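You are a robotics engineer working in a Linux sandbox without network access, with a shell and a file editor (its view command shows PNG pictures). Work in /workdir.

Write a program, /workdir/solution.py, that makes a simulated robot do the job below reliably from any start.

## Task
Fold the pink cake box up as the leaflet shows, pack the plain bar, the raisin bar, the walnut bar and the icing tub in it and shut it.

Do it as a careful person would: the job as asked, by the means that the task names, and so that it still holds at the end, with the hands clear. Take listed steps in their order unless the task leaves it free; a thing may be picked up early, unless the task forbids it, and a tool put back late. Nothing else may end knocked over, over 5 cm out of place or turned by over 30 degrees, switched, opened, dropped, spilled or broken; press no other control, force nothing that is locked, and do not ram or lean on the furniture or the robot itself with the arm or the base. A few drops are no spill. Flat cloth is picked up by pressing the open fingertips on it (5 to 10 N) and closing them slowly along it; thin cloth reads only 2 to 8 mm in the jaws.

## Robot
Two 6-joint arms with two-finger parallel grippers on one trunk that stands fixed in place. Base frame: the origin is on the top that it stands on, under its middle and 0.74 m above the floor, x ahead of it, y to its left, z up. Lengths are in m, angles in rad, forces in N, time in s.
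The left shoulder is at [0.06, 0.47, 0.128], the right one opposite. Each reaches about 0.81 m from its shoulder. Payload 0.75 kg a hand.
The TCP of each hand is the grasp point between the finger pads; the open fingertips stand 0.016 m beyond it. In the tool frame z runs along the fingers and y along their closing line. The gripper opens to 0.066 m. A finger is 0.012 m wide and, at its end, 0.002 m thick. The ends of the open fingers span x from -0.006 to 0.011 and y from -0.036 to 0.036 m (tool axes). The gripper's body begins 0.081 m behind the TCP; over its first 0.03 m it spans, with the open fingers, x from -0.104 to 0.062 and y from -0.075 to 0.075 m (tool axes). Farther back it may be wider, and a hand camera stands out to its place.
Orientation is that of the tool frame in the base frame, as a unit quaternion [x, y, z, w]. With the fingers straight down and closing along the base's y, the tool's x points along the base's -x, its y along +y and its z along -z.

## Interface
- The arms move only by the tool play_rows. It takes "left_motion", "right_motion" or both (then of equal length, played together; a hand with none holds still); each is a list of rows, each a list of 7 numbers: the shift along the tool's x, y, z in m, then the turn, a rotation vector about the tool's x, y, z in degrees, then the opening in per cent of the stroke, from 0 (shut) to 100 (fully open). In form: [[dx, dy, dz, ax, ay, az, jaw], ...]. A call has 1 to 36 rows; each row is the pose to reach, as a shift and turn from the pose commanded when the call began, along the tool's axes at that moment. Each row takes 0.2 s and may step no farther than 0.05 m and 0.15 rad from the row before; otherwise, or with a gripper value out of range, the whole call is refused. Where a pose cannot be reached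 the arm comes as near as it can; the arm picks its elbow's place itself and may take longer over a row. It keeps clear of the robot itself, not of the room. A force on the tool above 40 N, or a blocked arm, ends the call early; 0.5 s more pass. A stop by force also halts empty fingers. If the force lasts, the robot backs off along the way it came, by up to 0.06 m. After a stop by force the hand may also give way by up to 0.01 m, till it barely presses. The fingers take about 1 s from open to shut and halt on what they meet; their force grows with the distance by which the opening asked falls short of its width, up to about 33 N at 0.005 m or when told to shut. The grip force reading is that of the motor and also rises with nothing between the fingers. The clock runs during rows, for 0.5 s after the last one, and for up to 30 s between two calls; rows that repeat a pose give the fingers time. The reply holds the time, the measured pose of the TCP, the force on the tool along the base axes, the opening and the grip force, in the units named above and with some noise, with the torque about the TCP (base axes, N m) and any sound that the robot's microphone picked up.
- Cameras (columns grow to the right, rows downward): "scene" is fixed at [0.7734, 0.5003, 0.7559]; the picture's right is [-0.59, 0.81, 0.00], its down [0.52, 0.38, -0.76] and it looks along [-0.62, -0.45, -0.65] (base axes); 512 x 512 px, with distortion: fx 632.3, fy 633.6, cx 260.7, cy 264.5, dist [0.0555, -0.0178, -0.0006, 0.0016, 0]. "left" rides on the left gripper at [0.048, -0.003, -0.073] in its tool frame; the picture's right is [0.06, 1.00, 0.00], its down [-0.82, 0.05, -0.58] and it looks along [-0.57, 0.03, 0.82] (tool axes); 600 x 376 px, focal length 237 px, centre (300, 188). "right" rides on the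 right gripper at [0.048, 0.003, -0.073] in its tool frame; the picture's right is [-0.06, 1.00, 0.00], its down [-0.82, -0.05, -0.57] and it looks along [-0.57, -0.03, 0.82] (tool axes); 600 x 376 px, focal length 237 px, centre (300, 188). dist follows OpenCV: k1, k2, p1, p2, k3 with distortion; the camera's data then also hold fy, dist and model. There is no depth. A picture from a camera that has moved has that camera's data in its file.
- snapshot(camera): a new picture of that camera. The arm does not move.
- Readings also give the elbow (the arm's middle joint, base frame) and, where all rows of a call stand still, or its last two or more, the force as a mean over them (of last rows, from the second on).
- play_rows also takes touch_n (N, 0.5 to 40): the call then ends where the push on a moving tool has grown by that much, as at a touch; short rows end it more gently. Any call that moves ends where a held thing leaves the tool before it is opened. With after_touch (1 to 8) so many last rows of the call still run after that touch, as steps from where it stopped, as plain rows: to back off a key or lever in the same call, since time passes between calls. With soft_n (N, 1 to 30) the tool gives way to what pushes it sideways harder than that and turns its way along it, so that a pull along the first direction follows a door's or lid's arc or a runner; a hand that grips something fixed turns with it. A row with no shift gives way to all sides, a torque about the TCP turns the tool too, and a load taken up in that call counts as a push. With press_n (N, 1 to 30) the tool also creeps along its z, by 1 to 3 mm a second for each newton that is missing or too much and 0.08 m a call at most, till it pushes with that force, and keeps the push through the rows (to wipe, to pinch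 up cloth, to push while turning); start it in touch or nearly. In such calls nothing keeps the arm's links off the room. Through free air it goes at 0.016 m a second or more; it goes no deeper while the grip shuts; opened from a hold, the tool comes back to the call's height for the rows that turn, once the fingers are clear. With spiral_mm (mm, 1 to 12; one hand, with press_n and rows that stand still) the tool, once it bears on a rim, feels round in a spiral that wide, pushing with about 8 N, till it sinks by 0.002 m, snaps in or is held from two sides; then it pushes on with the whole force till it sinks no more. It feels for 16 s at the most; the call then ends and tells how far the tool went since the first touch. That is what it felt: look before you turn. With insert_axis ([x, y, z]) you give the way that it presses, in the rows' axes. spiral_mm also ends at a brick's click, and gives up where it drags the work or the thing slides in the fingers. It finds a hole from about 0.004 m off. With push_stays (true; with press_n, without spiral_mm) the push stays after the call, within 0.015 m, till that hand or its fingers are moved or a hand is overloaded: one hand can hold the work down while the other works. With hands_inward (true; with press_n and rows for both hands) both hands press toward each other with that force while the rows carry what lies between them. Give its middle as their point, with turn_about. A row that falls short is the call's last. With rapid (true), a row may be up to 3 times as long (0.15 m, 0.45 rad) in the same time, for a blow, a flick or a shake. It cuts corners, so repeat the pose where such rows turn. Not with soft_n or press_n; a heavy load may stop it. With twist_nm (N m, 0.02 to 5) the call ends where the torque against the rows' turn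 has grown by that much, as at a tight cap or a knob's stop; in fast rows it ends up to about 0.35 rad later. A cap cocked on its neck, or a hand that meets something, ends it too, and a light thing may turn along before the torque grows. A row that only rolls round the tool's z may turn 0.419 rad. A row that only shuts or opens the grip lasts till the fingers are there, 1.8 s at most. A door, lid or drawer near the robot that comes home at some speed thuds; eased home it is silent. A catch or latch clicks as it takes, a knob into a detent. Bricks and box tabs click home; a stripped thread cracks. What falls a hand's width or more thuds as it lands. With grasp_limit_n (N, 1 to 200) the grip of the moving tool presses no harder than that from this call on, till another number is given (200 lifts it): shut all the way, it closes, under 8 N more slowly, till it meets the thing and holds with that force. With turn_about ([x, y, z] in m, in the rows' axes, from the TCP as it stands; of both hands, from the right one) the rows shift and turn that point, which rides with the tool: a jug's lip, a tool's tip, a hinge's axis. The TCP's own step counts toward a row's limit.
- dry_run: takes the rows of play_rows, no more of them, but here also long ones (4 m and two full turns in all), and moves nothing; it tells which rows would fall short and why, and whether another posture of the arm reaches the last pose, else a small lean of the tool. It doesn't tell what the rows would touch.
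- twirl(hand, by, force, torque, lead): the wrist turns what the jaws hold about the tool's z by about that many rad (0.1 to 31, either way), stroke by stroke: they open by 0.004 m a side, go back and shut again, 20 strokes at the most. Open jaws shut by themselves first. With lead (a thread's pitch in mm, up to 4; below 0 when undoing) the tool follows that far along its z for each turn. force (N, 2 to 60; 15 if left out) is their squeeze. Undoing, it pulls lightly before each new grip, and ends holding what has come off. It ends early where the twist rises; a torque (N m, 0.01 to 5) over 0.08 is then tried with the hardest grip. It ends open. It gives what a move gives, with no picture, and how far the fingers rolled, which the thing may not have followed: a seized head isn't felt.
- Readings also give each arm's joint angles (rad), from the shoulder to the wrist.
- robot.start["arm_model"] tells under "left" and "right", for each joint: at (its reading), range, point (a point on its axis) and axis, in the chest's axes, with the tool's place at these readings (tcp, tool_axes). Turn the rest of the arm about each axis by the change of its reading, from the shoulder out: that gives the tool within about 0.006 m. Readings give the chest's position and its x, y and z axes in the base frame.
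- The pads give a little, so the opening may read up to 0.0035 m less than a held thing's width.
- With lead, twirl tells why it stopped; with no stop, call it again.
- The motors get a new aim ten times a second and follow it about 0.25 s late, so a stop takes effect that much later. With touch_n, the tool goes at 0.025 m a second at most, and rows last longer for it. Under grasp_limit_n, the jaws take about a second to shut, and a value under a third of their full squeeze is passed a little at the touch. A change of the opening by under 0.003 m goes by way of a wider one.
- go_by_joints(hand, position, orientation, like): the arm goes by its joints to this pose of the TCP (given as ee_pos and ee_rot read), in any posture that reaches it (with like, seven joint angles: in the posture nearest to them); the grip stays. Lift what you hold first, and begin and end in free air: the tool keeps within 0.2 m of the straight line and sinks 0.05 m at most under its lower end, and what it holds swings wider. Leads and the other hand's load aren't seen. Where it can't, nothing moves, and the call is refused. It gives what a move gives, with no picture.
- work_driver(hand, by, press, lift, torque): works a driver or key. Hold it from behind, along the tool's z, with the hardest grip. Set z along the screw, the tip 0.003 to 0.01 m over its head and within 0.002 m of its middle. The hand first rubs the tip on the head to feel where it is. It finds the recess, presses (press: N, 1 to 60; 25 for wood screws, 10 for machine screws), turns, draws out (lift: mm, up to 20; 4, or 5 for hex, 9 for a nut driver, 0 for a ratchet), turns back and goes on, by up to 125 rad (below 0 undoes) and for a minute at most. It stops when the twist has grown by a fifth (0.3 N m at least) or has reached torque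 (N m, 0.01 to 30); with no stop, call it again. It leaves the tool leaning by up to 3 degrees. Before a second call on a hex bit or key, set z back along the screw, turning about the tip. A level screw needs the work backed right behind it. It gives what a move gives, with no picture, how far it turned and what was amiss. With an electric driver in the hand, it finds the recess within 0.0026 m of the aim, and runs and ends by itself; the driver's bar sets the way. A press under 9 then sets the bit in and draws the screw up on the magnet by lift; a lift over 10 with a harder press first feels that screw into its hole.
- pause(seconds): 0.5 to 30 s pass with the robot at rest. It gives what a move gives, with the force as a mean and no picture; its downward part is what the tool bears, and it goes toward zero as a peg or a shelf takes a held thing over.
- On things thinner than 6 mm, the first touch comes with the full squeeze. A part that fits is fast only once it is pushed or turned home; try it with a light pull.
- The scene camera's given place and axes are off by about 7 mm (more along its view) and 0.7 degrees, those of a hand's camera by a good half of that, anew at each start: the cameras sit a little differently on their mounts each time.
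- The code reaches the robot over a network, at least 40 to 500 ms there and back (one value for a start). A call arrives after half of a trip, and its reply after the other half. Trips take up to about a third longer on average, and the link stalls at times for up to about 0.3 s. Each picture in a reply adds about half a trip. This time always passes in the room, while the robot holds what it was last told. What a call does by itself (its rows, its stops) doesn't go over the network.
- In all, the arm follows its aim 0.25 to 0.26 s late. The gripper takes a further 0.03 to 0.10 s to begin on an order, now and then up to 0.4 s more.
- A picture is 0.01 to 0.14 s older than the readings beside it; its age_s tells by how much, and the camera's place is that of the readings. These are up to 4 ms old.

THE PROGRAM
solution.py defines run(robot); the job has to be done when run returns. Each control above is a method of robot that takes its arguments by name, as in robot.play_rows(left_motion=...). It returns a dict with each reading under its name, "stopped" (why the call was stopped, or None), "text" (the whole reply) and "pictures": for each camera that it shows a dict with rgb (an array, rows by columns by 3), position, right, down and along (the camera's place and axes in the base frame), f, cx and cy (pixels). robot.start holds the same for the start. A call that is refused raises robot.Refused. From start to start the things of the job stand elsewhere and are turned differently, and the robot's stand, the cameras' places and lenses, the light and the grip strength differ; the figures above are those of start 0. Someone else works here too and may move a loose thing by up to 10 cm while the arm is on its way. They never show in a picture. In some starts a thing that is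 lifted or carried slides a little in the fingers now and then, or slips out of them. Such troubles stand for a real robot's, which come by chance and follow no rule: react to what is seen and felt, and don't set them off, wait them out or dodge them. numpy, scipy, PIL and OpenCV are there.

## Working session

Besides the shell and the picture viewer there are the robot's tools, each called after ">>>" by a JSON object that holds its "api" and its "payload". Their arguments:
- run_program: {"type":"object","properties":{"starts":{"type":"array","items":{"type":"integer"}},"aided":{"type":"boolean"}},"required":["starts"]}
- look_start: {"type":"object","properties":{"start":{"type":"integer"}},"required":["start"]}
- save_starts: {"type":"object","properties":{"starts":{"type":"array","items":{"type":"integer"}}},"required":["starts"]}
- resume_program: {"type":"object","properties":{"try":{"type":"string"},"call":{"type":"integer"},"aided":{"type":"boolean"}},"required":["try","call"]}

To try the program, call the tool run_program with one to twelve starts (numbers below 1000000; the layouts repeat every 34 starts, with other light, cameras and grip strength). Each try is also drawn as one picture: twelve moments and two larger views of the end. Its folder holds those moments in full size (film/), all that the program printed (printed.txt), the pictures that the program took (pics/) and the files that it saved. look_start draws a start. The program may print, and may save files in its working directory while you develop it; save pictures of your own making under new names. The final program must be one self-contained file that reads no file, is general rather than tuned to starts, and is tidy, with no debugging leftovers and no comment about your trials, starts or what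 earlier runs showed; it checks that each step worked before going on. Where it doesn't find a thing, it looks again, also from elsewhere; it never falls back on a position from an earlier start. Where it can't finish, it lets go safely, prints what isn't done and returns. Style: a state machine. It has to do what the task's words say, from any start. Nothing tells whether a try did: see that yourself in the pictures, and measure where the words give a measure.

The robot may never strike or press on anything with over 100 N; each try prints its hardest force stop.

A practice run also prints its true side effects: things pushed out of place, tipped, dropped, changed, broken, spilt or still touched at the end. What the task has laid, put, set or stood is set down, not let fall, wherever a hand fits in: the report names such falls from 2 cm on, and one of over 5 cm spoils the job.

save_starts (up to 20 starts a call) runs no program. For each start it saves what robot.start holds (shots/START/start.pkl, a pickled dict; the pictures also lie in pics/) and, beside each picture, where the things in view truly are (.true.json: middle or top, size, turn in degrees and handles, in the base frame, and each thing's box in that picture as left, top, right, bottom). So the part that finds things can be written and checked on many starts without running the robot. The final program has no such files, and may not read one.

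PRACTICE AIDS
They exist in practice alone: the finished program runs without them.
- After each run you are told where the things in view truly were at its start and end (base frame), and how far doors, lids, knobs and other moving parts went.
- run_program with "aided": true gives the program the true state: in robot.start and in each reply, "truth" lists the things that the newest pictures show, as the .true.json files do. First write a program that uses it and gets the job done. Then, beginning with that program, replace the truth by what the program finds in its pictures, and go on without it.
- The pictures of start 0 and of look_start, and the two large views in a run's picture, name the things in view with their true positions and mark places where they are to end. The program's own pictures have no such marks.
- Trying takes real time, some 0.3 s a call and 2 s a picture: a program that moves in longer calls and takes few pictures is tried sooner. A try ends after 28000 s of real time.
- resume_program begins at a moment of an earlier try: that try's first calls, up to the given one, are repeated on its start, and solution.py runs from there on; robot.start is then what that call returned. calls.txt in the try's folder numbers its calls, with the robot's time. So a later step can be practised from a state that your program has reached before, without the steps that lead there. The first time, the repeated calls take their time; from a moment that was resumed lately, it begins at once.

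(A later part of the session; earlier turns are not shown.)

```bash
cd /workdir && cat src/p4_job.py
```

```text
# ---------------------------------------------------------------- the job

SURVEY = ((0, 88, 0, 330), (0, 70, 0, 210), (20, 75, 70, 260), (10, 55, 90, 220), (35, 55, 0, 260), (-15, 50, 0, 280),
          (-10, 60, -80, 230), (0, 80, -90, 200))
PARKED = vec(0.2, -0.45, 1.75, 0, 1.7, 0)
LIFTING_PLACE = vec(-52, -100, 25)  # x from the table's edge, y, yaw: the lid is clear of the robot's pole
WORKING_PLACE = vec(-30, -95, 0)
PACKING_PLACE = vec(235, -2, 0)
SLOTS = {"plain bar": (-20, -41), "raisin bar": (-20, 41), "walnut bar": (16, -36), "icing tub": (22, 42)}


def facing(side, heading, pitch, roll=0.0):
    """A tool that points from its arm's side toward the other; headings above 0 turn it toward the robot."""
    return tool(-side * (90 + heading), pitch, -side * roll)


def ramp(x, xs, ys):
    return float(np.interp(x, xs, ys))


class Job:
    def __init__(self, robot):
        self.rig = Rig(robot)
        self.arms = self.rig.arms
        self.box = self.edge = None

    # ------------------------------------------------------------ moves in the frame of the box

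    def station(self, side, point, attitude, jaw=0.0, panel="floor", angles=None, finger=None):
        """A waypoint in a panel's frame, y toward the arm's side; with finger, the point is the fingertip that way."""
        axes, shift = self.box.bent(angles or {}).frames()[panel]
        hand, tip = facing(side, *attitude), vec(point[0], side * point[1], point[2] - HALF_CARD * (panel == "floor"))
        if finger is not None:
            tip -= hand[:, 1] * np.sign(hand[:, 1] @ (vec(*finger) * (1, side, 1))) * jaw / 2
        return axes @ tip + shift, axes @ hand, jaw

    def fork(self, side, first, second, way, panel="floor", angles=None):
        """A waypoint that has the two fingertips at two points of a panel's frame, pointing about that way."""
        axes, shift = self.box.bent(angles or {}).frames()[panel]
        first, second, way = (axes @ (vec(*v) * (1, side, 1)) for v in (first, second, way))
        across = side * unit(first - second)
        along = unit(way - across * (way @ across))
        hand = np.column_stack([np.cross(across, along), across, along])
        return shift + (first + second) / 2, hand, float(np.linalg.norm(first - second))

    def on_panel(self, side, panel, point, angles):
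        """Where a point of the flat blank comes to lie in the box frame, y toward the side."""
        axes, shift = Box(0, 0, 0, self.box.angles | angles).frames()[panel]
        return (axes @ (vec(*point) * (1, side, 1)) + shift) * (1, side, 1)

    def enter(self, side, waypoint, offset=(0, 0, 90), wrist=1):
        """Swing to a place beside a waypoint, and go straight in from there, slowly at the end."""
        arm, (tip, hand, jaw) = self.arms[side], waypoint
        offset = self.box.axes @ (vec(*offset) * (1, side, 1))
        self.rig.swing_to(arm, tip + offset, hand, jaw, wrist)
        rows = arm.line([(tip + 14 * unit(offset), hand)])
        self.rig.play({arm: rows + arm.line([waypoint], 5, after=rows)})
        self.rig.settle(arm, tip, hand)

    def pushing(self, side, waypoint, force):
        """A waypoint at which the fingertips push with a force that is given in the box frame."""
        return self.arms[side].leaning(waypoint, self.box.axes @ (vec(*force) * (1, side, 1)))

    def follow(self, side, waypoints, step=7.0, swing=5.0):
        """Go through waypoints in touch with the card."""
        return self.rig.move(self.arms[side], *waypoints, step=step, swing=swing, free=False)

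    def track(self, side, waypoints, lead=(0, 0, 0), limit=(12, 12, 12)):
        """Go through waypoints one by one, leading by what the card's push has held the fingertips back."""
        arm, lead, limit = self.arms[side], vec(*lead), vec(*limit)
        for tip, hand, jaw in waypoints:
            self.follow(side, [(tip + lead, hand, jaw)], 9, 6)
            lead = np.clip(lead + 0.8 * (tip - arm.pose()[0]), -limit, limit)
        return lead

    def leave(self, side, *offsets, jaw=None):
        """Let a hand's push go, then draw it off by offsets, the first one slowly."""
        arm = self.arms[side]
        start, hand = arm.pose()
        tips = [start + self.box.axes @ (vec(*offset) * (1, side, 1)) for offset in offsets]
        rows = arm.line([(start, hand), (tips[0], None, jaw)], 8)
        self.rig.play({arm: rows + arm.line([(tip,) for tip in tips[1:]], 25, after=rows)})

    def park(self, *sides):
        for side in sides:
            if self.arms[side].q[4] < 0:
                self.rig.swing(self.arms[side], PARKED)
        self.rig.play({self.arms[side]: self.arms[side].sweep(PARKED, STROKE) for side in sides})

    def hold(self, side, x, y, attitude=(0, 50, 0), force=16):
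        """Pin the card to the table with the shut fingertips."""
        arm = self.arms[side]
        self.enter(side, self.station(side, (x, y, 8), attitude), (0, 20, 100))
        self.rig.pin(arm, force)

    def release(self, side):
        self.leave(side, (0, 0, 25), (0, 20, 110))

    def aim_camera(self, arm, target, hand, distance):
        """Swing a hand to where its camera sees a point just beyond the fingertips."""
        place = hand @ camera_mount(arm.side)[0]
        self.rig.swing_to(arm, target + unit(place) * distance - place, hand, STROKE)

    def observe(self):
        pass

    def note(self, *words):
        pass

    # ------------------------------------------------------------ the steps

    def find(self):
        self.park(*SIDES)
        self.box, share = find_blank([self.rig.look()])

    def survey(self):
        """Learn each arm's errors from pictures of the flat blank."""
        sightings, fingertips, seen_from = [], {}, []
        for side in SIDES:
            arm, views = self.arms[side], []
            for heading, pitch, roll, distance in SURVEY:
                target = vec(max(self.box.place[0] - 10, 200), max(self.box.place[1], -60), 0)
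                self.aim_camera(arm, target, facing(side, heading, pitch, roll), distance)
                views.append(self.rig.look(arm))
                seen = sight(views[-1], self.box, 1.0 if sum(s[0] is arm for s in sightings) < 3 else 0.5)
                if seen:
                    sightings.append(seen)
                    self.box, _ = calibrate(self.rig, self.box, sightings, fingertips)
            rays = find_fingertips(arm, views)
            if rays is not None:
                fingertips[arm] = rays
            seen_from += views
            self.park(side)
        self.box, misses = calibrate(self.rig, self.box, sightings, fingertips)
        for view in seen_from:
            view.place, view.axes = view.arm.camera(view.q)
        self.edge = find_table_edge(seen_from)
        self.note("survey", np.linalg.norm(misses[:6 * len(sightings)].reshape(-1, 6), axis=1), misses[6 * len(sightings):], self.edge)

    def drag(self, goal, heading=0):
        """Slide the blank to a place with a fingertip on each side wall."""
        start, arms = self.box.place, list(self.arms.values())
        goal = goal + vec(self.edge, 0, 0)
        way = goal - start

        def spot(side, place):
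            return Box(*place).at(-12, 118 * side, 8)

        def attitude(side, place):
            return Box(*place).axes @ facing(side, heading, 62)

        for side in SIDES:
            self.enter(side, (spot(side, start), attitude(side, start), 0), (0, 25, 100))
        self.rig.press({arm: arm.still(8) for arm in arms}, 8)
        lead = {arm: arm.pose(arm.aim)[0] - spot(arm.side, start) for arm in arms}
        shares = np.linspace(0, 1, int(np.hypot(*way[:2]) / 5 + abs(way[2]) / 2) + 3)[1:]
        places = [start + way * vec(min(k / 0.7, 1), min(k / 0.7, 1), max(k - 0.2, 0) / 0.8) for k in shares]
        self.rig.press({arm: arm.line([(spot(arm.side, place) + lead[arm], attitude(arm.side, place))
                                       for place in places], 50) for arm in arms}, 8)
        for _ in range(3):
            misses = {arm: (spot(arm.side, goal) - arm.pose()[0]) * (1, 1, 0) for arm in arms}
            self.note("drag", *misses.values())
            if max(map(np.linalg.norm, misses.values())) < 3:
                break
            self.rig.press({arm: arm.line([(arm.pose(arm.aim)[0] + misses[arm],), (None,)], 4) for arm in arms}, 8)
        self.box = Box(*goal, self.box.angles)
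        for side in SIDES:
            self.release(side)

    def back_wall(self):
        """Tip the blank over the table's edge, slip a finger under the lid, raise it, grip it and overbend the wall."""
        self.enter(LEFT, self.station(LEFT, (102, -72, 10), (10, 54, 0)), (0, 20, 70))
        self.follow(LEFT, [self.station(LEFT, (99, -72, -14), (10, 54, 0))], 2.5)
        self.note("seesaw")

        def spatula(wall, lid, jaw):
            point = (ramp(wall, (10, 55), (-126, -145)), ramp(wall, (10, 55), (80, 71)), -jaw / 60)
            attitude = (ramp(wall, (15, 70), (12, -24)), ramp(wall, (15, 60), (30, 0)), ramp(wall, (5, 55), (-50, -90)))
            return self.station(RIGHT, point, attitude, jaw, "lid", {"back": wall, "lid": lid}, (0, 0, -1))

        self.enter(RIGHT, self.station(RIGHT, (-129, 135, 7), (12, 30, -50), 60, finger=(0, 0, -1)), (0, 0, 120), -1)
        self.follow(RIGHT, [self.station(RIGHT, (-126, 82, 7), (12, 30, -50), 60, finger=(0, 0, -1))], 10)
        self.note("under")
        self.leave(LEFT, (0, 0, 18), (0, 0, 60))
        self.hold(LEFT, 28, -10, (30, 52, 0), 20)
        self.observe()
        self.box = self.box.bent({hinge: 0.0 for hinge in HINGES})
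        self.note("held")
        self.follow(RIGHT, [spatula(angle, 0, 60) for angle in range(10, 71, 10)])
        self.note("raised", {"back": 70})
        self.follow(RIGHT, [spatula(75, 0, 4)] + [spatula(75, 0, 0)] * 4)
        self.note("gripped")

        def fold(wall):
            force = vec(sin(wall), 0, cos(wall)) * ramp(wall, (80, 110, 150), (3.5, 5.5, 8))
            return self.pushing(RIGHT, spatula(wall, ramp(wall, (80, 130, 156), (0, -48, -74)), 0), force)

        self.follow(RIGHT, [fold(angle) for angle in np.linspace(80, 152, 8)])
        self.note("152", {"back": 152, "lid": -76})
        deepest = spatula(157, -75, 0)[0][2]
        for _ in range(3):
            tip, hand = self.arms[RIGHT].pose(self.arms[RIGHT].aim)
            self.follow(RIGHT, [(tip + UP * np.clip(deepest - self.arms[RIGHT].pose()[0][2], -4, 4), hand)])
            self.rig.pause(7)
            self.note("paused")
        self.follow(RIGHT, [spatula(angle, 81 - angle, 0) for angle in (145, 130, 115, 100)]
                    + [self.station(RIGHT, (-145, 71, 0), (-24, 0, -90), 44, "lid", {"back": 92, "lid": -24})])
        self.note("opened", {"back": 85, "lid": -28})
        self.leave(RIGHT, (-8, 35, 8), (-18, 80, 18), (0, 80, 130))
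        self.release(LEFT)
        self.park(*SIDES)
        self.note("done")

    def front_wall(self):
        """Come up under the front wall where it hangs over the edge, and push it over."""
        self.hold(LEFT, -18, 55, (15, 54, 0))

        def push(angle):
            radius = ramp(angle, (10, 90), (52, 44))
            gap = ramp(angle, (90, 140), (5, 1.5))
            point = (61 + radius * cos(angle) + gap * sin(angle), 15, 1 + radius * sin(angle) - gap * cos(angle))
            return self.station(RIGHT, point, (45, ramp(angle, (90, 160), (40, 55)), 0))

        self.enter(RIGHT, self.station(RIGHT, (135, 15, -18), (45, 40, 0)))
        self.follow(RIGHT, [self.station(RIGHT, (114, 15, -14), (45, 40, 0))] + [push(a) for a in range(15, 76, 15)])
        self.track(RIGHT, [push(angle) for angle in (90, 105, 120, 135, 145, 151, 151, 151)], limit=(16, 16, 16))
        self.note("over", {"front": 160})
        self.rig.pause(15)
        self.note("paused")
        self.follow(RIGHT, [push(a) for a in range(140, 79, -15)])
        self.note("rest", {"front": 88})
        self.leave(RIGHT, (15, 10, 10), (30, 30, 80))

    def ear(self, side, end):
        """Sweep an ear round with one finger while the other keeps its wall upright."""
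        heading = 0 if end > 0 else 22

        def sweep(angle, outside=None):
            radius = ramp(angle, (0, 90, 150), (44, 38, 32))
            x, y = 61 - radius * sin(angle) + 3 * max(cos(angle), 0), 93.5 + radius * cos(angle) + 3 * sin(angle)
            outside = outside or ramp(angle, (15, 75, 110, 140), (55, 80, 80, 64))
            jaw = (outside - x) * cos(heading) + max(93.5 - y, 0) * sin(heading)
            return self.station(side, (end * x, y, 24), (heading, 33, 0), max(jaw, 0), finger=(-end, 0, 0))

        self.enter(side, self.station(side, (end * 112, 136, 24), (heading, 33, 0)), (0, 10, 70))
        self.follow(side, [sweep(angle) for angle in range(-30, 121, 15)], 12)
        self.track(side, [sweep(angle) for angle in (130, 142, 152, 156)])
        self.note("swept")
        self.rig.pause(2)
        self.follow(side, [sweep(angle, 64) for angle in (135, 120, 105)] + [sweep(90, 72)], 12)
        self.note("back")
        self.leave(side, (0, 30, 5), (0, 50, 75))
        self.note("ear", {("front ear" if end > 0 else "back ear", side): 85})

    def side_wall(self, side):
        """Come up under the inner wall's overhanging corner, roll it over the ears and pinch it home."""
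        def roll(outer, fold):
            angles = {("outer", side): outer, ("top", side): fold / 2, ("inner", side): fold / 2}
            x, radius = ramp(outer, (15, 65), (49, 0)), ramp(fold, (0, 70, 110, 180), (45, 43, 37, 36))
            point = self.on_panel(side, ("inner", side), (x, 157.7 + radius, -3), angles)
            attitude = (ramp(outer, (15, 65), (15, 0)), ramp(outer + fold, (30, 180, 240), (40, 66, 88)), 90)
            outside = ramp(fold, (85, 97, 120, 170), (116, 104, 101, 98))
            jaw = min((outside - point[1]) / sin(attitude[1]), 60) if fold >= 85 else ramp(fold, (20, 55), (0, 60))
            return self.station(side, point, attitude, jaw, finger=(0, -1, 0))

        self.hold(-side, -8, 28, (25, 62, 0))
        self.enter(side, self.station(side, (51, 232, -20), (15, 40, 90)))
        self.follow(side, [self.station(side, (50, 205, -18), (15, 40, 90)), roll(10, 0), roll(25, 0), roll(40, 10)])
        lead = self.track(side, [roll(*angles) for angles in ((48, 17), (55, 25), (62, 35), (68, 45))])
        self.note("up", {("outer", side): 68, ("top", side): 22, ("inner", side): 22})
        lead = self.track(side, [roll(*angles) for angles in ((72, 55), (76, 65), (78, 75), (80, 85))], lead)
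        self.note("nearly", {("outer", side): 80, ("top", side): 42, ("inner", side): 42})
        lead = self.track(side, [roll(83, 97), roll(85, 105)], lead)
        self.note("level", {("outer", side): 85, ("top", side): 52, ("inner", side): 52})
        self.leave(-side, (0, 5, 25), (0, 70, 130))
        lead = self.track(side, [roll(86, 115), roll(87, 130)], lead)
        self.note("dipped", {("outer", side): 87, ("top", side): 65, ("inner", side): 65})
        lead = self.track(side, [roll(88, 145), roll(89, 160), roll(90, 172)], lead)
        self.note("down", {("outer", side): 90, ("top", side): 88, ("inner", side): 88})
        self.follow(side, [self.station(side, (0, 93, 22), (0, 88, 90), 0)] * 4)
        self.note("pinched")
        self.follow(side, [self.station(side, (0, 93, 22), (0, 88, 90), 30)])
        self.note("let go")
        self.leave(side, (0, 0, 45), (0, 20, 110))


    def shift_tray(self, goal):
        """Slide the tray to a place by its left wall."""
        def grip(jaw):
            return self.station(LEFT, (0, 93.5, 38), (0, 86, 90), jaw)

        self.enter(LEFT, grip(44), (0, 0, 70))
        self.follow(LEFT, [grip(0)] * 3)
        self.note("gripped")
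        self.box = Box(*goal, self.box.angles)
        self.follow(LEFT, [grip(0)], 8, 3)
        self.follow(LEFT, [grip(30)] * 2)
        self.leave(LEFT, (0, 0, 30), (0, 20, 110))
        self.note("shifted")

    def wing(self, side):
        """Grip a wing and twist it in, then sweep it on with one finger and pinch it toward the lid."""
        def twist(angle, jaw, back=0.0, lid=-15):
            point = (-118 - 82 * cos(lid + 15) - back * cos(15), 118 + back * sin(15), 82 * sin(lid + 15))
            return self.station(side, point, (-75, 0, -90), jaw, ("wing", side), {"lid": -15, ("wing", side): angle})

        def sweep(angle, lid=-15, gap=0.0, up=0.0):
            x, radius = ramp(angle, (90, 159), (-190, -198)) - up, ramp(angle, (130, 159), (36, 40))
            off = ramp(angle, (90, 159), (5, 1)) + gap
            y, z = 88 + radius * cos(angle) + off * sin(angle), radius * sin(angle) - off * cos(angle)
            lean = 76 * sin(lid + 15)
            return self.fork(side, (x, y, z + lean), (x, min(y, 76) + gap, lean - 1.5 - gap), (0.83, -0.56, 0),
                             "lid", {"lid": -15})

        self.enter(side, twist(0, 56, 0, self.box.angles["lid"]), (-20, 15, 55))
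        self.follow(side, [twist(0, 0)] * 3)
        self.note("gripped", {"lid": -15})
        self.follow(side, [twist(angle, 0) for angle in range(14, 113, 14)], 9, 7)
        self.note("twisted", {("wing", side): 112})
        self.rig.pause(2)
        self.follow(side, [twist(90, 0), twist(70, 0), twist(62, 24)], 9, 7)
        self.note("let go", {("wing", side): 60})
        self.rig.move(self.arms[side], twist(62, 24, 42), sweep(50, -30, 22, 40), sweep(50, -30, 16))
        self.note("beside")
        self.follow(side, [sweep(50, -30, 6), sweep(55, -20)])
        lead = self.track(side, [sweep(angle) for angle in (62, 76, 90)])
        self.note("90", {("wing", side): 90})
        lead = self.track(side, [sweep(angle) for angle in (105, 120)], lead)
        self.note("120", {("wing", side): 120})
        self.track(side, [sweep(angle) for angle in (135, 148, 159)], lead)
        self.note("159", {("wing", side): 159})
        self.rig.pause(6)
        self.follow(side, [sweep(135, -28), sweep(110, -38), sweep(85, -40, 12)], 12)
        self.note("open", {("wing", side): 90, "lid": -38})
        self.leave(side, (-5, 30, 15), (-10, 70, 70))
        self.note("wing")


    def pack(self, name, place, heading):
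        """Carry a thing into the box; those of the back row are then nudged up to the back wall."""
        arm, (x, y), tub = self.arms[LEFT], SLOTS[name], name == "icing tub"
        width = 46 if tub else 40
        hand, tip = tool(heading, 90), place + 8 * UP
        self.rig.swing_to(arm, tip + 70 * UP, hand, width + 18)
        self.rig.reach(arm, (tip + 20 * UP, hand))
        self.rig.move(arm, (tip, hand), step=5)
        self.rig.settle(arm, tip, hand)
        self.rig.move(arm, (None, None, 0), grasp_limit_n=15)
        self.note("gripped")

        def at(x, z, tilt, jaw=0.0):
            return self.box.at(x, y, z), self.box.axes @ ry(np.radians(tilt)) @ tool(0 if tub else -90, 90), jaw

        tilt = 8 if x < 0 else 0 if tub else -4
        self.rig.move(arm, (tip + 30 * UP,), step=10)
        self.rig.move(arm, (self.box.at(15, 165, 55), at(0, 0, 0)[1]), (self.box.at(15, 150, 85),), at(15, 85, 0))
        self.note("over")
        self.rig.reach(arm, at(x, 72, tilt))
        self.rig.reach(arm, at(x, 38, tilt), step=10)
        self.rig.move(arm, at(x, 11 + abs(tilt) / 3, tilt), step=5)
        self.note("down")
        self.rig.move(arm, (None, None, width + 7), (None,), grasp_limit_n=200)
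        self.note("open")
        if x < 0:
            self.follow(LEFT, [at(x + 2, 20, 22, width + 7), at(-39, 22, 26, width + 3)], 5)
            self.note("nudged")
            self.rig.move(arm, at(-28, 36, 22, width), at(0, 90, 4, width), step=12)
        else:
            self.rig.move(arm, at(x, 35, tilt, width + 7), at(x, 90, 0, width + 7), step=12)
        self.rig.move(arm, (self.box.at(20, 150, 105), at(0, 0, 0)[1]), step=30)
        self.note("packed")

    def back_up(self):
        """Stand the left fingertips behind the back wall."""
        def behind(gap):
            return self.station(LEFT, (-66 - gap, 38, 26), (-52, 48, -165))

        self.enter(LEFT, behind(20), (-10, 110, 60))
        self.rig.reach(self.arms[LEFT], behind(0), step=5)

    def back_off(self):
        self.leave(LEFT, (-18, 10, 8), (-30, 120, 70))

    def crease(self):
        """Grip the tuck by its corner and roll it and the lid forward, which creases both."""
        def grip(lid, tuck, jaw=0.0):
            return self.station(RIGHT, (-272, 67, 0), (-15, 0, -90), jaw, "tuck", {"lid": lid, "tuck": tuck})

        start = vec(self.box.angles["lid"], self.box.angles["tuck"])
        self.enter(RIGHT, grip(*start, 62), (0, 50, 15), -1)
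        self.follow(RIGHT, [grip(*start)] * 3)
        self.note("gripped")
        self.follow(RIGHT, [grip(*angles) for angles in np.linspace(start, (14, 12), 5)], 12, 6)
        self.note("half", {"lid": 14, "tuck": 12})
        self.back_up()
        self.note("backed")
        self.follow(RIGHT, [grip(*angles) for angles in np.linspace((14, 12), (52, 84), 7)], 9, 6)
        self.note("rolled", {"lid": 52, "tuck": 84})
        self.rig.pause(3)
        self.follow(RIGHT, [grip(42, 70), grip(33, 56), grip(27, 46), grip(27, 46, 40)], 12, 6)
        self.note("let go", {"lid": 27, "tuck": 46})
        self.leave(RIGHT, (0, 35, 0), (0, 70, 60))
        self.back_off()

    def shut(self):
        """Straddle the tuck's crease, bend the tuck in behind the front wall and press the lid home."""
        def straddle(lid, tuck, gap=0.0):
            angles = {"lid": lid, "tuck": tuck}
            on_lid = self.on_panel(RIGHT, "lid", (-218, -32, -2 - gap), angles)
            on_tuck = self.on_panel(RIGHT, "tuck", (-272, -32, -2 - gap), angles)
            return self.fork(RIGHT, on_tuck, on_lid, np.cross((0, 1, 0), unit(on_tuck - on_lid)) - vec(0, 0.6, 0))

        def flat(lid, tilt):
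            on_lid = self.on_panel(RIGHT, "lid", (-218, -32, -2), {"lid": lid})
            across = vec(cos(tilt), 0, -sin(tilt))
            return self.fork(RIGHT, on_lid + 44 * across, on_lid, np.cross((0, 1, 0), across) - vec(0, 0.6, 0))

        self.back_up()
        start = vec(self.box.angles["lid"], self.box.angles["tuck"])
        self.enter(RIGHT, straddle(*start, 12), (-10, 30, 50))
        self.follow(RIGHT, [straddle(*start)])
        self.note("astride")
        lead = self.track(RIGHT, [straddle(*angles) for angles in np.linspace(start, (52, 100), 5)[1:]])
        self.note("bent", {"lid": 52, "tuck": 100})
        lead = self.track(RIGHT, [straddle(57, 112), straddle(62, 114)], lead)
        self.note("over", {"lid": 62, "tuck": 114})
        lead = self.track(RIGHT, [straddle(67, 113), straddle(72, 111)], lead)
        self.note("in", {"lid": 72, "tuck": 111})
        self.track(RIGHT, [flat(73, 40), flat(75, 20), flat(78, 0)], lead)
        self.note("turned", {"lid": 78, "tuck": 98})
        self.track(RIGHT, [flat(83, -5), flat(88, -5), flat(92, -5), flat(92, -5)])
        self.note("pressed", {"lid": 90, "tuck": 90})
        self.rig.pause(5)
        self.leave(RIGHT, (0, 0, 25), (0, 30, 100))
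        self.back_off()
        self.note("shut")
```

```bash
cd /workdir && cat src/p3_vision.py dev/lib.py dev/dry.py dev/t_dry.py solution.py
```

```text
# ---------------------------------------------------------------- seeing the card

def sample(image, uv):
    return ndimage.map_coordinates(image, [uv[..., 1], uv[..., 0]], order=1, mode="nearest")


class View:
    """A picture, its camera, and which of its pixels show card or bare table."""

    def __init__(self, picture):
        self.rgb = np.asarray(picture["rgb"])
        self.place = 1000 * vec(*picture["position"])
        self.axes = Rotation.from_matrix(np.column_stack([picture[k] for k in ("right", "down", "along")])).as_matrix()
        self.focal = vec(picture["f"], picture.get("fy") or picture["f"])
        self.centre = vec(picture["cx"], picture["cy"])
        self.lens = picture.get("dist")
        self.arm = self.q = None
        red, green, blue = np.moveaxis(cv2.GaussianBlur(self.rgb.astype(np.float32), (0, 0), 0.7) + 4, 2, 0)
        self.magenta, self.warmth, self.light = np.log(red * blue / green ** 2), np.log(red / blue), red
        self.rosiness = (red + blue) / 2 - green
        likely = (self.magenta > 0.17) & (red > 110) & (np.abs(self.warmth - 0.25) < 0.3)
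        magenta, warmth = (np.median(self.magenta[likely]), np.median(self.warmth[likely])) if likely.sum() > 300 \
            else (0.33, 0.25)
        self.card = ((self.magenta > magenta - 0.17) & (np.abs(self.warmth - warmth - 0.03) < 0.2)
                     & (red > 70)).astype(np.float32)
        self.table = ((self.magenta < magenta - 0.39) & (np.abs(self.warmth - warmth + 0.25) < 0.2)
                      & (green > 60)).astype(np.float32)

    def project(self, points):
        local = (points - self.place) @ self.axes
        depth = np.maximum(local[..., 2], 5.0)
        x, y = local[..., 0] / depth, local[..., 1] / depth
        if self.lens is not None:
            k1, k2, p1, p2, k3 = self.lens
            r = np.minimum(x * x + y * y, 1.0)
            gain = 1 + k1 * r + k2 * r ** 2 + k3 * r ** 3
            x, y = x * gain + 2 * p1 * x * y + p2 * (r + 2 * x * x), y * gain + p1 * (r + 2 * y * y) + 2 * p2 * x * y
        return np.stack([x, y], -1) * self.focal + self.centre

    def holds(self, uv):
        rows, columns = self.card.shape
        return (uv[..., 0] > 1) & (uv[..., 0] < columns - 2) & (uv[..., 1] > 1) & (uv[..., 1] < rows - 2)

    def cover(self, polygons):
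        """Mask of what some polygons in space cover in the picture."""
        mask = np.zeros(self.card.shape, np.uint8)
        for corners in polygons:
            depth, kept = (corners - self.place) @ self.axes[:, 2] - 10, []
            for a, b, da, db in zip(corners, np.roll(corners, -1, 0), depth, np.roll(depth, -1)):
                kept += [a] * int(da > 0) + ([a + (b - a) * da / (da - db)] if da * db < 0 else [])
            if len(kept) > 2:
                cv2.fillPoly(mask, [np.round(self.project(np.array(kept)) * 8).astype(np.int32)], 1, cv2.LINE_8, 3)
        return mask

    def on_plane(self, image, xs, ys, height):
        """An image laid out on a level plane: rows along x, columns along y."""
        grid = np.stack(np.meshgrid(xs, ys, [height], indexing="ij"), -1)[:, :, 0]
        uv = self.project(grid)
        uv[(grid - self.place) @ self.axes[:, 2] < 10] = -9
        return cv2.remap(image, *np.moveaxis(uv.astype(np.float32), 2, 0), cv2.INTER_LINEAR)


def find_blank(views, cell=4.0):
    """The flat blank's rough place, by trying every place and turn on the table; and the share of it that shows."""
    xs, ys = np.arange(-320, 720, cell), np.arange(-640, 560, cell)
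    card = np.max([view.on_plane(view.card, xs, ys, 2) for view in views], 0)
    table = np.max([view.on_plane(view.table, xs, ys, 2) for view in views], 0)
    half, best = int(320 / cell), (-np.inf, None)
    for yaw in range(-60, 61, 2):
        shape = np.zeros((2 * half + 1, 2 * half + 1), np.float32)
        for corners in Box(0, 0, yaw).outlines().values():
            cv2.fillPoly(shape, [np.round((corners[:, 1::-1] / cell + half) * 8).astype(np.int32)], 1, cv2.LINE_8, 3)
        border = cv2.dilate(shape, np.ones((9, 9))) - shape
        score = (cv2.matchTemplate(card, shape - border, cv2.TM_CCORR)
                 - cv2.matchTemplate(table, shape, cv2.TM_CCORR)) / shape.sum()
        i, j = np.unravel_index(np.argmax(score), score.shape)
        if score[i, j] > best[0]:
            best = (score[i, j], Box(xs[i + half], ys[j + half], yaw))
    return best[1], best[0]


def find_table_edge(views):
    """The x at which the table's top ends in front."""
    xs, ys = np.arange(240, 460, 1.0), np.arange(-420, 420, 2.0)
    votes = 0
    for view in views:
        table = view.on_plane(view.table, xs, ys, 0)
        other = view.on_plane(1 - np.maximum(view.table, view.card), xs, ys, 0)
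        inside, beyond = (ndimage.uniform_filter1d(a, 16, 0) for a in (table, other))
        votes = votes + (inside[:-16] * beyond[16:]).sum(1)
    return float(xs[np.argmax(votes) + 8] - 0.5)


def match_edges(view, box, radius):
    """Pair the box's silhouette with the card's edges in a picture: points, panels, gradients and misses in px."""
    frames, outlines = box.frames(), box.outlines()
    points = np.vstack([RIMS[name][0] @ axes.T + shift for name, (axes, shift) in frames.items()])
    ways = np.vstack([RIMS[name][1] @ axes.T for name, (axes, _) in frames.items()])
    owners = np.concatenate([[k] * len(RIMS[name][0]) for k, name in enumerate(frames)])
    faces = np.array([axes[:, 2] for axes, _ in frames.values()])[owners]
    uv = view.project(points)
    slope = np.stack([view.project(points + e * 0.1) - uv for e in np.eye(3)], -1) * 10
    normal = unit(np.einsum("nij,nj->ni", slope, ways)) @ np.array([[0, 1], [-1, 0]])
    cover = view.cover(outlines.values()).astype(np.float32)
    sides = [np.max([sample(cover, uv + s * d * normal) for d in (2.5, 5)], 0) > 0.3 for s in (1, -1)]
    normal[sides[0]] *= -1
    gradient = np.einsum("ni,nij->nj", normal, slope)
    keep = (sides[0] != sides[1]) & view.holds(uv) & ((points - view.place) @ view.axes[:, 2] > 25)
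    points, owners, normal, gradient, uv, faces = (a[keep] for a in (points, owners, normal, gradient, uv, faces))
    uv = uv + normal * HALF_CARD * np.abs((gradient * faces).sum(1))[:, None]

    offsets = np.arange(-radius - 3, radius + 3.1, 0.5)
    line = uv[:, None] + offsets[:, None] * normal[:, None]
    card, bare, inside = (np.cumsum(np.pad(a, ((0, 0), (1, 0))), 1) / 6 for a in (
        sample(view.card, line), sample(view.table, line), view.holds(line).astype(float)))
    score = (2 * card[:, 6:-6] - card[:, :-12] - card[:, 12:]) * (inside[:, 12:] - inside[:, :-12] > 1.99)
    offsets, each = offsets[5:-6] + 0.25, np.arange(len(uv))
    best = np.argmax(score + 0.3 * (bare[:, 12:] - bare[:, 6:-6]) - 0.3 * np.abs(offsets) / radius, 1)
    miss = offsets[best]
    profile = sample(view.rosiness, uv[:, None] + (miss[:, None] + np.arange(-3, 3.1, 0.5))[..., None] * normal[:, None])
    high, low = profile[:, :2].mean(1)[:, None], profile[:, -2:].mean(1)[:, None]
    miss = miss + 6.5 * (np.clip((profile - low) / np.maximum(high - low, 1), 0, 1).mean(1) - 0.5)
    beyond = uv + (miss + 3)[:, None] * normal
    weight = np.where(sample(view.table, beyond) > 0.5, 1.0, np.where(sample(view.light, beyond) > 75, 0.4, 0.1))
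    weight = weight * (score[each, best] > 0.7)
    return points, owners, gradient, miss, weight


def fit_box(views, box, radii, place_sd=(1e-3,) * 3, angle_sd=None, camera_sd=(1.0, 0.004)):
    """Move the box, its creases and the cameras, each within its doubt, till the silhouettes fit the pictures.

    Gives the box, the information matrix (box, creases, cameras) and the number of edge points that agree.
    """
    angle_sd = angle_sd or {}
    box, names, order = box.bent({}), list(angle_sd), list(PANELS)
    first = 3 + len(names)
    prior = 1 / vec(*place_sd, *angle_sd.values(), *([camera_sd[0]] * 3 + [camera_sd[1]] * 3) * len(views)) ** 2
    total = np.zeros(len(prior))
    carried = {name: [name] for name in names}
    for family in carried.values():
        for name in HINGES:
            family += [name] if PANELS[name][0] in family else []
    for radius in radii:
        frames, blocks = box.frames(), []
        for k, view in enumerate(views):
            points, owners, gradient, miss, weight = match_edges(view, box, radius)
            slopes = np.zeros((len(points), len(prior)))
            slopes[:, :2] = gradient[:, :2]
            slopes[:, 2] = np.radians(np.cross(points - box.at(0, 0, 0), gradient)[:, 2])
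            for column, name in enumerate(names, 3):
                (axes, shift), (_, crease, axis, _) = frames[name], PANELS[name]
                moment = np.cross(points - axes @ vec(*crease, 0) - shift, gradient) @ (axes @ vec(*axis, 0))
                slopes[:, column] = np.radians(moment) * np.isin(owners, [order.index(n) for n in carried[name]])
            slopes[:, first + 6 * k:first + 6 * k + 6] = -np.c_[gradient, np.cross(points - view.place, gradient)]
            blocks.append((slopes, miss, weight))
        slopes, miss, weight = (np.concatenate(parts) for parts in zip(*blocks))
        scale, trust = max(radius / 4, 0.7), weight / (1 + (miss / radius) ** 2)
        for _ in range(6):
            information = slopes.T @ (slopes * trust[:, None]) / (2 * scale) ** 2
            step = np.linalg.solve(information + np.diag(prior), slopes.T @ (trust * miss) / (2 * scale) ** 2 - prior * total)
            trust = weight / (1 + ((miss - slopes @ step) / scale) ** 2) ** 2
        total += step
        box.place += step[:3]
        for name, change in zip(names, step[3:]):
            box.angles[name] += change
        for view, change in zip(views, step[first:].reshape(-1, 6)):
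            view.place, view.axes = view.place + change[:3], turn(change[3:]) @ view.axes
    return box, information, float(trust.sum())


ERROR_SD = vec(0.012, 0.012, 0.012, 0.06, 0.05, 0.06, 5, 5, 5, 3, 3, 3, 0.005, 0.005, 0.005)


FINGER_CORNERS = np.array([[7.0, -33.3, 0], [7.0, 33.3, 0]])


def corner_rays(arm, errors):
    """Where the far corners of the open fingertips lie before the hand's camera, at unit depth."""
    place, axes = camera_mount(arm.side)
    local = (FINGER_CORNERS - place - errors[9:12]) @ turn(errors[12:15]) @ axes
    return local[:, :2] / local[:, 2:]


def find_fingertips(arm, views):
    """The same corners as the pictures show them: the fingers are what stays dark in all of them."""
    light = np.percentile([view.light for view in views], 85, axis=0)
    rays = []
    for ray, inward in zip(corner_rays(arm, np.zeros(15)), (1, -1)):
        offsets = np.stack(np.meshgrid(*[np.arange(-28, 28, 0.25)] * 2), -1)
        uv = ray * views[0].focal + views[0].centre + offsets
        patch = sample(light, uv)
        dark = uv[patch < 0.45 * np.percentile(patch, 2) + 0.55 * np.percentile(patch, 90)]
        if not 0.03 < len(dark) / patch.size < 0.7:
            return None
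        rays.append((dark[np.argmax(dark @ vec(0.55 * inward, -0.84))] - views[0].centre) / views[0].focal)
    return np.array(rays)


def calibrate(rig, box, sightings, fingertips):
    """The arms' errors and the blank's place that best explain where the hand cameras were seen to be.

    A sighting is (arm, joints, camera place and axes in the box frame, root of their information matrix).
    """
    def misfit(x):
        errors, there = {RIGHT: x[3:18] * ERROR_SD, LEFT: x[18:] * ERROR_SD}, Box(*(box.place + x[:3]))
        parts = [x[:3] / 50, x[3:]]
        for arm, q, place, axes, root in sightings:
            own_place, own_axes = arm.camera(q, errors[arm.side])
            miss = root @ np.r_[there.axes.T @ (own_place - there.at(0, 0, 0)) - place,
                                turn_of(there.axes.T @ own_axes @ axes.T)]
            parts.append(miss / (1 + (miss @ miss) / 20) ** 0.35)
        for arm, rays in fingertips.items():
            miss = (corner_rays(arm, errors[arm.side]) - rays).ravel() / 0.005
            parts.append(miss / (1 + (miss @ miss) / 20) ** 0.35)
        return np.concatenate(parts)

    start = np.r_[np.zeros(3), rig.arms[RIGHT].errors / ERROR_SD, rig.arms[LEFT].errors / ERROR_SD]
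    result = least_squares(misfit, start, method="lm", xtol=1e-4, ftol=1e-4)
    rig.arms[RIGHT].errors, rig.arms[LEFT].errors = result.x[3:18] * ERROR_SD, result.x[18:] * ERROR_SD
    return Box(*(box.place + result.x[:3])), result.fun[33:]


def sight(view, box, doubt):
    """Where a hand's camera was, seen from the flat blank; None if too little of the blank shows."""
    radii = [r for r in (50, 50, 35, 35, 25, 18, 12, 8, 6, 4, 3, 3) if r <= 50 * doubt]
    _, information, support = fit_box([view], box, radii, camera_sd=(20 * doubt, 0.08 * doubt))
    if support < 40:
        return None
    into_box = np.kron(np.eye(2), box.axes.T)
    spread = np.linalg.inv(information[3:, 3:] + np.diag([1e-4] * 3 + [10.0] * 3))
    spread = into_box @ spread @ into_box.T + np.diag([0.6 ** 2] * 3 + [0.002 ** 2] * 3)
    return (view.arm, view.q, box.axes.T @ (view.place - box.at(0, 0, 0)), box.axes.T @ view.axes,
            np.linalg.inv(np.linalg.cholesky(spread)))

"""development: loads src/p*.py into one namespace"""
import glob,pickle,json,sys,os,time
for _f in sorted(glob.glob('/workdir/src/p[0-9]*.py')): exec(compile(open(_f).read(),_f,'exec'))
np.set_printoptions(precision=1,suppress=True,linewidth=170)
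def overlay(view,box,name=None,col=(255,255,0)):
    im=cv2.resize(np.ascontiguousarray(view.rgb[...,::-1]),None,fx=2,fy=2,interpolation=cv2.INTER_CUBIC)
    for P in box.outlines().values():
        for a,b in zip(P,np.roll(P,-1,0)):
            Q=a+(b-a)*np.linspace(0,1,12)[:,None]; Q=Q[(Q-view.place)@view.axes[:,2]>15]
            if len(Q)>1: cv2.polylines(im,[np.round((view.project(Q)*2+.5)*8).astype(np.int32)],False,col,1,cv2.LINE_AA,3)
    if name: cv2.imwrite(name,im)
    return im
TN={'front wall':'front','back wall':'back','lid':'lid','tuck flap':'tuck'}
for _n,_s in(('left',-1),('right',1)):
    for _a,_b in(('front ear','front ear'),('back ear','back ear'),('lid wing','wing'),('outer wall','outer'),('wall top','top'),('inner wall','inner')): TN[f'{_n} {_a}']=(_b,_s)
def sn(k): return k if isinstance(k,str) else {'front ear':'fe','back ear':'be','outer':'out','inner':'in'}.get(k[0],k[0])+'+-'[k[1]<0]
class Spy:
    """counts calls, keeps truth, saves the job's state for resuming"""
    def __init__(s,robot,resume=None):
        s.r=robot; s.start=robot.start; s.Refused=robot.Refused; s.n=0; s.T={}; s.states={}; s.log=[]; s.resume=resume; s.job=None; s.keep(robot.start)
    only=None
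    def keep(s,r):
        for t in r.get('truth') or []: s.T[t['name'].replace('pink cake box ','')]=dict(t,n=s.n)
    def __getattr__(s,name):
        def call(**kw):
            s.n+=1; r=getattr(s.r,name)(**kw); s.keep(r)
            if r.get('stopped'): print(f'  STOP[{s.n}]',r['stopped'][:110])
            for k in r:
                if 'out of reach' in k: print(f'  SHORT[{s.n}]',k[:5],str(r[k])[:120])
                if 'sound' in k or 'heard' in k: print(f'  SOUND[{s.n}]',k,r[k])
            if name=='snapshot':
                c=kw['camera']; cv2.imwrite(f'{s.n:03d}_{c}.png',r['pictures'][c]['rgb'][...,::-1])
            s.log.append((s.n,name,{k:v for k,v in r.items() if k not in('pictures','truth','text')},{c:{k:v for k,v in p.items() if k!='rgb'} for c,p in r.get('pictures',{}).items()},s.truebox() if s.T else None,{a.side:a.errors.copy() for a in s.job.arms.values()} if s.job else None))
            return r
        return call
    def attach(s,job):
        s.job=job
        if s.resume:
            st=pickle.load(open(f'/workdir/runs/{s.resume[0]}/state{s.resume[1]}.pkl','rb')); s.n=s.resume[1]
            s.T={**st['T'],**{k:dict(v,n=s.n) for k,v in s.T.items()}}
            for side,d in st['arms'].items(): job.arms[side].__dict__.update(d)
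            for k,v in st['job'].items(): setattr(job,k,v)
            job.box=Box(*st['box'][0],st['box'][1]); job.rig.scene_pose=st['scene']
        return job
    def mark(s,tag='',quiet=False):
        j=s.job
        pickle.dump(dict(T=s.T,arms={k:dict(a.__dict__) for k,a in j.arms.items()},box=(j.box.place,j.box.angles),scene=j.rig.scene_pose,
            job={k:v for k,v in j.__dict__.items() if k not in('rig','arms','box','sightings','pics','marks') and not callable(v)}),open(f'state{s.n}.pkl','wb'))
        pickle.dump(s.log,open('log.pkl','wb')); quiet or print(f'MARK {s.n} {tag}')
    def truebox(s):
        b=s.T['pink cake box']; return vec(b['centre'][0]*1000,b['centre'][1]*1000,wrap(b['yaw']-90,180)),{TN[k]:t['now'] for k,t in s.T.items() if k in TN},b['tilt'],b['centre'][2]*1000
    def tr(s,tag=''):
        p,A,tilt,z=s.truebox()
        print(f'[{s.n}] {tag} box{p}'+(f' tilt{tilt} z{z:.0f}' if tilt or z>1.5 else ''),' '.join(f"{sn(TN[k])}={t['now']:.0f}" for k,t in s.T.items() if k in TN and t['n']==s.n and abs(t['now'])>1.5 and (not s.only or sn(TN[k]).rstrip('+-') in s.only)))
    def st(s,arm,tag=''):
        b=s.job.box; p=b.axes.T@(arm.pose()[0]-b.at(0,0,0)); print(f'[{s.n}] {tag} {arm.name[0]} tip{p} F{b.axes.T@arm.force} w{arm.width:.0f}')
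    def sync(s):
        p,A,_,_=s.truebox(); s.job.box=Box(*p,A); return s.job.box
class DevJob(Job):
    def note(s,tag,*more):
        d=s.rig.robot; more=[m for m in more if not isinstance(m,dict)]
        if more: print(tag,*more); return
        if s.pics: s.rig.look()
        d.tr(tag)
        for a in s.arms.values():
            if a.pose()[0][2]<170 and np.abs(a.q-s.seen.get(a.side,0)).max()>.006: d.st(a,'   ')
            s.seen[a.side]=a.q
        if s.marks: d.mark('',True)
    pics=marks=False; seen={}
    def observe(s): s.rig.look(); s.rig.robot.sync()
def gauge(d,j):
    off=j.box.place-d.truebox()[0]; print('gauge',off)
    for a in j.arms.values(): a.errors[6:8]-=off[:2]
    j.edge-=off[0]; d.sync()
def begin(robot,resume=None):
    d=Spy(robot,resume); j=d.attach(DevJob(d)); return d,j,j.rig,j.arms[LEFT],j.arms[RIGHT]
def item(d,name):
    t=d.T[name]; return vec(t['centre'][0]*1000,t['centre'][1]*1000,t['foot_top_z'][0]*1000),(-90 if 'tub' in name else wrap(t['yaw']+90,180)-90)
def items(d):
    b=Box(*d.truebox()[0])
    print('items',' | '.join(f"{n[:3]}{b.axes.T@(1000*vec(*d.T[n]['centre'])-b.at(0,0,0))} y{wrap(d.T[n]['yaw']-90-b.place[2],180):.0f} t{d.T[n]['tilt']}" for n in SLOTS if n in d.T and d.T[n]['n']>=d.n-1))
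"""kinematic dry runs with clearances"""
from lib import *
from scipy.spatial import cKDTree,ConvexHull
import model
def cloud(arm,q,jaw):
    ax,pl,tip,H=chain(arm.side,q); G={n:P@H.T+tip for n,P in model.gsurf(jaw).items()}
    u=unit(pl[3]-pl[2]); F=np.column_stack([u,ax[4],np.cross(u,ax[4])]); G['fore']=FORE@F.T+pl[2]
    return G
FORE=model.surf(model.boxp((0,315),(-28,28),(-22,22)),12)
def pancloud(box):
    return {sn(n):model.surf(np.vstack([P+s*.9*unit(np.cross(P[1]-P[0],P[2]-P[0])) for s in(1,-1)]),3) for n,P in box.outlines().items()}
class DryRig(Rig):
    def __init__(s,job,edge=365):
        st={}
        for n in('left','right'): st.update({n+'_joint angles':[.2,-.45,0,1.75,0,1.7,0],n+'_force':[0,0,0],n+'_width':.066})
        s.arms={k:Arm(k,st) for k in SIDES}; s.job=job; s.edge=edge; s.scene_pose=None; s.reply={'stopped':None}; s.worst={}; s.calls=0; s.panels=True; s.quiet=False
    def note(s,k,v):
        if v<s.worst.get(k,(1e9,))[0]: s.worst[k]=(v,s.calls)
    def play(s,rows,free=True,**o):
        s.calls+=1; n=max(map(len,rows.values()))
        pc={k:cKDTree(v) for k,v in pancloud(s.job.box).items()} if s.panels else {}
        for k in range(n):
            for a,own in rows.items():
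                q,jaw=own[min(k,len(own)-1)]; t0,H0=forward(a.side,a.q); t1,H1=forward(a.side,q)
                s.note('step',50-np.linalg.norm(t1-t0)); s.note('dq',60-np.degrees(abs(q-a.q).max()))
                a.q=a.aim=a.told=q; a.jaw=a.width=jaw
                m=np.minimum(q-JOINT_RANGE[:,0],JOINT_RANGE[:,1]-q); s.note(f'{a.name[0]}.q{m.argmin()}',np.degrees(m.min())); s.note(a.name[0]+'.sing',abs(np.degrees(q[4])))
            if k%2 and k<n-1: continue
            C={a:cloud(a,a.q,a.jaw) for a in s.arms.values()}; A,B=C.values(); t=cKDTree(np.vstack(list(B.values())))
            for nm,P in A.items(): s.note('hands.'+nm,t.query(P,distance_upper_bound=60)[0].min())
            for a in rows:
                for nm,P in C[a].items():
                    tag=a.name[0]+'.'+nm
                    if nm[0]!='f' or nm=='fore' : s.note(tag+'/table',np.where(P[:,0]>s.edge,np.hypot(P[:,0]-s.edge,np.maximum(P[:,2],0)),P[:,2]).min())
                    s.note(tag+'/pole',(np.hypot(P[:,0],P[:,1])-np.where(P[:,2]<100,50,20)).min())
                    if nm!='fore':
                        sh=vec(60,470*a.side,128); u=rz(-a.side*a.q[0])@ry(a.q[1])@UP; t_=np.clip((P-sh)@u,0,300)
                        s.note(a.name[0]+'.SELF',min(np.linalg.norm(P-sh-t_[:,None]*u,axis=1).min(),np.hypot(np.hypot(P[:,0]-60,P[:,1]-sh[1]),np.maximum(P[:,2]-128,0)).min())-110)
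                    s.note(tag+'/items',np.hypot(np.maximum(150-P[:,1],0),np.maximum(P[:,2]-np.where(P[:,1]>185,31,10),0)).min())
                    if nm[0]!='f' or nm=='fore' or free:
                        for pn,t in pc.items():
                            if nm[0]=='f' and nm!='fore' and s.job.box.outlines()[[k for k in PANELS if sn(k)==pn][0]][:,2].max()<3: continue
                            s.note(tag+'/'+pn,t.query(P,distance_upper_bound=20)[0].min())
    def settle(s,*a,**k): pass
    def press(s,rows,force): return s.play(rows,False)
    def swing(s,arm,goal,jaw=None): s.play({arm:arm.sweep(goal,jaw)})
    def pin(s,arm,force): pass
    def pause(s,t): pass
    def look(s,arm=None): return None
    def report(s,tag,lim=12):
        print(tag,' '.join(f'{k}={v[0]:.0f}@{v[1]}' for k,v in s.worst.items() if v[0]<(lim if not k.startswith(('hands','step')) else 25 if k[0]=='h' else 3))); s.worst={}
    def draw(s,name,views=((0,25),(-90,10),(0,90)),sc=1.0):
        b=s.job.box; o=b.at(0,0,0); G=[{n:(P@chain(a.side,a.q)[3].T+chain(a.side,a.q)[2]-o)@b.axes for n,P in model.grip(a.jaw).items()} for a in s.arms.values()]
        A={n:(P-o)@b.axes for n,P in b.outlines().items()}
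        im=np.hstack([model.draw(A,G,v,sc=sc,size=400,mid=(-20,0,70)) for v in views])
        if name: cv2.imwrite(f'/workdir/v/{name}.png',im)
        return im
class DrySpy:
    def __init__(s,j): s.j=j; s.n=0
    def tr(s,*a): pass
    def st(s,*a): pass
    def sync(s): pass
    def mark(s,tag=''): s.j.rig.report(tag)
class DryJob(Job):
    qs=False
    def note(s,tag,A=None,*more):
        if isinstance(A,dict): s.box=s.box.bent(A)
        s.rig.report(tag+' '+' '.join(a.name[0]+str(np.degrees(a.q[3:]).round().astype(int).tolist()) for a in s.arms.values() if s.qs and a.pose()[0][2]<200))
        if tag in s.show: s.ims.append(s.rig.draw(None))
def dry(edge=352,angles=None,place=WORKING_PLACE,show=()):
    j=DryJob.__new__(DryJob); j.rig=DryRig(j,edge); j.arms=j.rig.arms; j.box=Box(*(place+(edge,0,0)),angles); j.edge=edge; j.show=show; j.ims=[]
    return j
def save(j): cv2.imwrite('/workdir/v/a.png',np.vstack(j.ims))
from dry import *
TRAY={'back':90,'lid':-31,'tuck':0,'front':88,**{(k,s):90 for k in('outer','top','inner','front ear','back ear','wing') for s in SIDES}}
j=dry(352,TRAY,PACKING_PLACE-(352,0,0),show=('backed','rolled','astride')); j.qs=True
j.crease(); j.park(*SIDES); j.note('parked')
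j.shut(); j.park(*SIDES); j.note('parked')
save(j)
import sys; sys.path.insert(0,'/workdir/dev')
from lib import *
def run(robot):
    d,j,rig,L,R=begin(robot,('039_start12',509)); j.observe(); d.tr()
    j.pics=j.marks=True; d.only=('lid','wing','tuck','front')
    j.crease(); j.park(*SIDES); j.observe(); d.tr(); d.mark('creased')
    j.shut(); j.park(*SIDES); j.observe(); d.tr(); rig.pause(20); j.observe(); d.tr(); d.mark('shut')
```

```bash
cd /workdir && ls runs/040_start12 runs/040_start12/film && cat runs/040_start12/printed.txt | tail -70 && cat dev/show.py && ls v start0/pics
```

```text
runs/040_start12:
510_scene.png
518_scene.png
520_scene.png
526_scene.png
528_scene.png
531_scene.png
537_scene.png
550_scene.png
555_scene.png
558_scene.png
561_scene.png
565_scene.png
570_scene.png
574_scene.png
576_scene.png
578_scene.png
calls.txt
film
film.png
log.pkl
pics
printed.txt
solution.py
state518.pkl
state520.pkl
state526.pkl
state528.pkl
state531.pkl
state537.pkl
state550.pkl
state555.pkl
state558.pkl
state561.pkl
state565.pkl
state570.pkl
state574.pkl
state578.pkl

runs/040_start12/film:
00_703s.png
01_781s.png
02_848s.png
03_859s.png
04_877s.png
05_890s.png
06_908s.png
07_938s.png
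08_942s.png
09_950s.png
10_969s.png
11_990s.png
[510]  box[232. -22.  -1.] top-=85 out-=90 wing-=93
[518] gripped box[232. -21.   0.] front=89 lid=-31 wing-=93 wing+=92 tuck=2
[520] half box[229. -23.  -1.] tilt0 z2 front=89 lid=16 wing+=92 tuck=10
[526] backed box[235. -22.  -1.] front=89 wing+=92 tuck=12
[526]     l tip[-66.6  37.2  26.1] F[-1.7 -0.1 -0.8] w0
[528] rolled box[236. -22.  -2.] front=89 lid=53 wing-=93 tuck=83
[528]     r tip[ 61.9 -67.6 102. ] F[1.9 0.9 1.7] w1
[531] let go box[237. -22.  -1.] front=89 lid=21 wing-=93 tuck=46
[537]  box[238. -22.  -2.] wing-=93 tuck=46
MARK 537 creased
[550] astride box[241. -22.  -3.] front=89 lid=21 wing-=93 tuck=46
[550]     r tip[ -3.4  31.6 168.4] F[ 0.  -0.6  1.8] w52
[550]     l tip[-65.3  34.8  28.3] F[ 0.2  1.3 -1.3] w0
[555] bent box[237. -23.  -4.] front=89 lid=62 wing-=93 tuck=76
[555]     r tip[ 42.5  29.7 111.7] F[ 0.  -3.3  0.6] w40
[555]     l tip[-68.8  33.4  29.2] F[-2.8 -1.  -0.6] w0
[558] over box[234. -22.  -3.] front=91 lid=74 wing-=93 tuck=92
[558]     r tip[44.5 31.6 94.2] F[ 1.8 -3.1  1.8] w36
[558]     l tip[-74.2  31.9  29.1] F[-4.1 -0.  -0.6] w0
[561] in box[232. -21.  -3.] front=91 lid=82 wing-=93 tuck=86
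[561]     r tip[50.5 31.8 73.8] F[ 2.6 -2.3  2.2] w36
[565] turned box[239. -20.  -3.] front=91 lid=78 wing-=93 tuck=50
[565]     r tip[54.9 34.  78.8] F[2.5 4.4 0.3] w44
[565]     l tip[-67.8  32.9  29.7] F[-0.5  0.8  0.7] w0
[570] pressed box[241. -17.  -3.] front=91 lid=88 wing-=93 tuck=38
[570]     r tip[63.7 35.5 65.1] F[-2.2 -4.5 18. ] w44
[574] shut box[242. -16.  -3.] front=91 lid=56 wing-=93 tuck=40
[574]     r tip[ 64.    6.4 166.2] F[ 0.7  0.6 -2.6] w44
[574]     l tip[-94.8 155.  100.8] F[ 0.6 -2.4 -0.1] w0
[576]  box[242. -16.  -3.] wing-=93 tuck=40
[578]  box[242. -16.  -3.] wing-=93 tuck=40
MARK 578 shut
#!/usr/bin/env python3
"""show.py out cols scale files..."""
import sys,cv2,numpy as np,os
out,cols,sc=sys.argv[1],int(sys.argv[2]),float(sys.argv[3])
ims=[]
for f in sys.argv[4:]:
    crop=None
    if ':' in f: f,c=f.split(':'); crop=list(map(int,c.split(',')))
    im=cv2.imread(f)
    if crop: im=im[crop[1]:crop[3],crop[0]:crop[2]]
    im=cv2.resize(im,None,fx=sc,fy=sc,interpolation=cv2.INTER_CUBIC if sc>1 else cv2.INTER_AREA)
    cv2.putText(im,os.path.basename(f)[:-4],(3,14),0,0.5,(0,255,255),1); ims.append(im)
rows=[]
for k in range(0,len(ims),cols):
    r=ims[k:k+cols];H=max(i.shape[0] for i in r)
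    rows.append(np.hstack([np.pad(i,((0,H-i.shape[0]),(0,0),(0,0))) for i in r]))
W=max(r.shape[1] for r in rows)
cv2.imwrite('/workdir/v/'+out+'.png',np.vstack([np.pad(r,((0,0),(0,W-r.shape[1]),(0,0))) for r in rows]))
start0/pics:
000_left.json
000_left.png
000_right.json
000_right.png
000_scene.json
000_scene.png

v:
a.png
m0.png
m1.png
m2.png
r.png
s0.png
```

```bash
cd /workdir && R=runs/040_start12; python3 dev/show.py a 3 1.3 $R/537_scene.png:90,60,400,370 $R/550_scene.png:90,60,400,370 $R/555_scene.png:90,60,400,370 $R/558_scene.png:90,60,400,370 $R/561_scene.png:90,60,400,370 $R/576_scene.png:90,60,400,370
```

```text
(no output)
```

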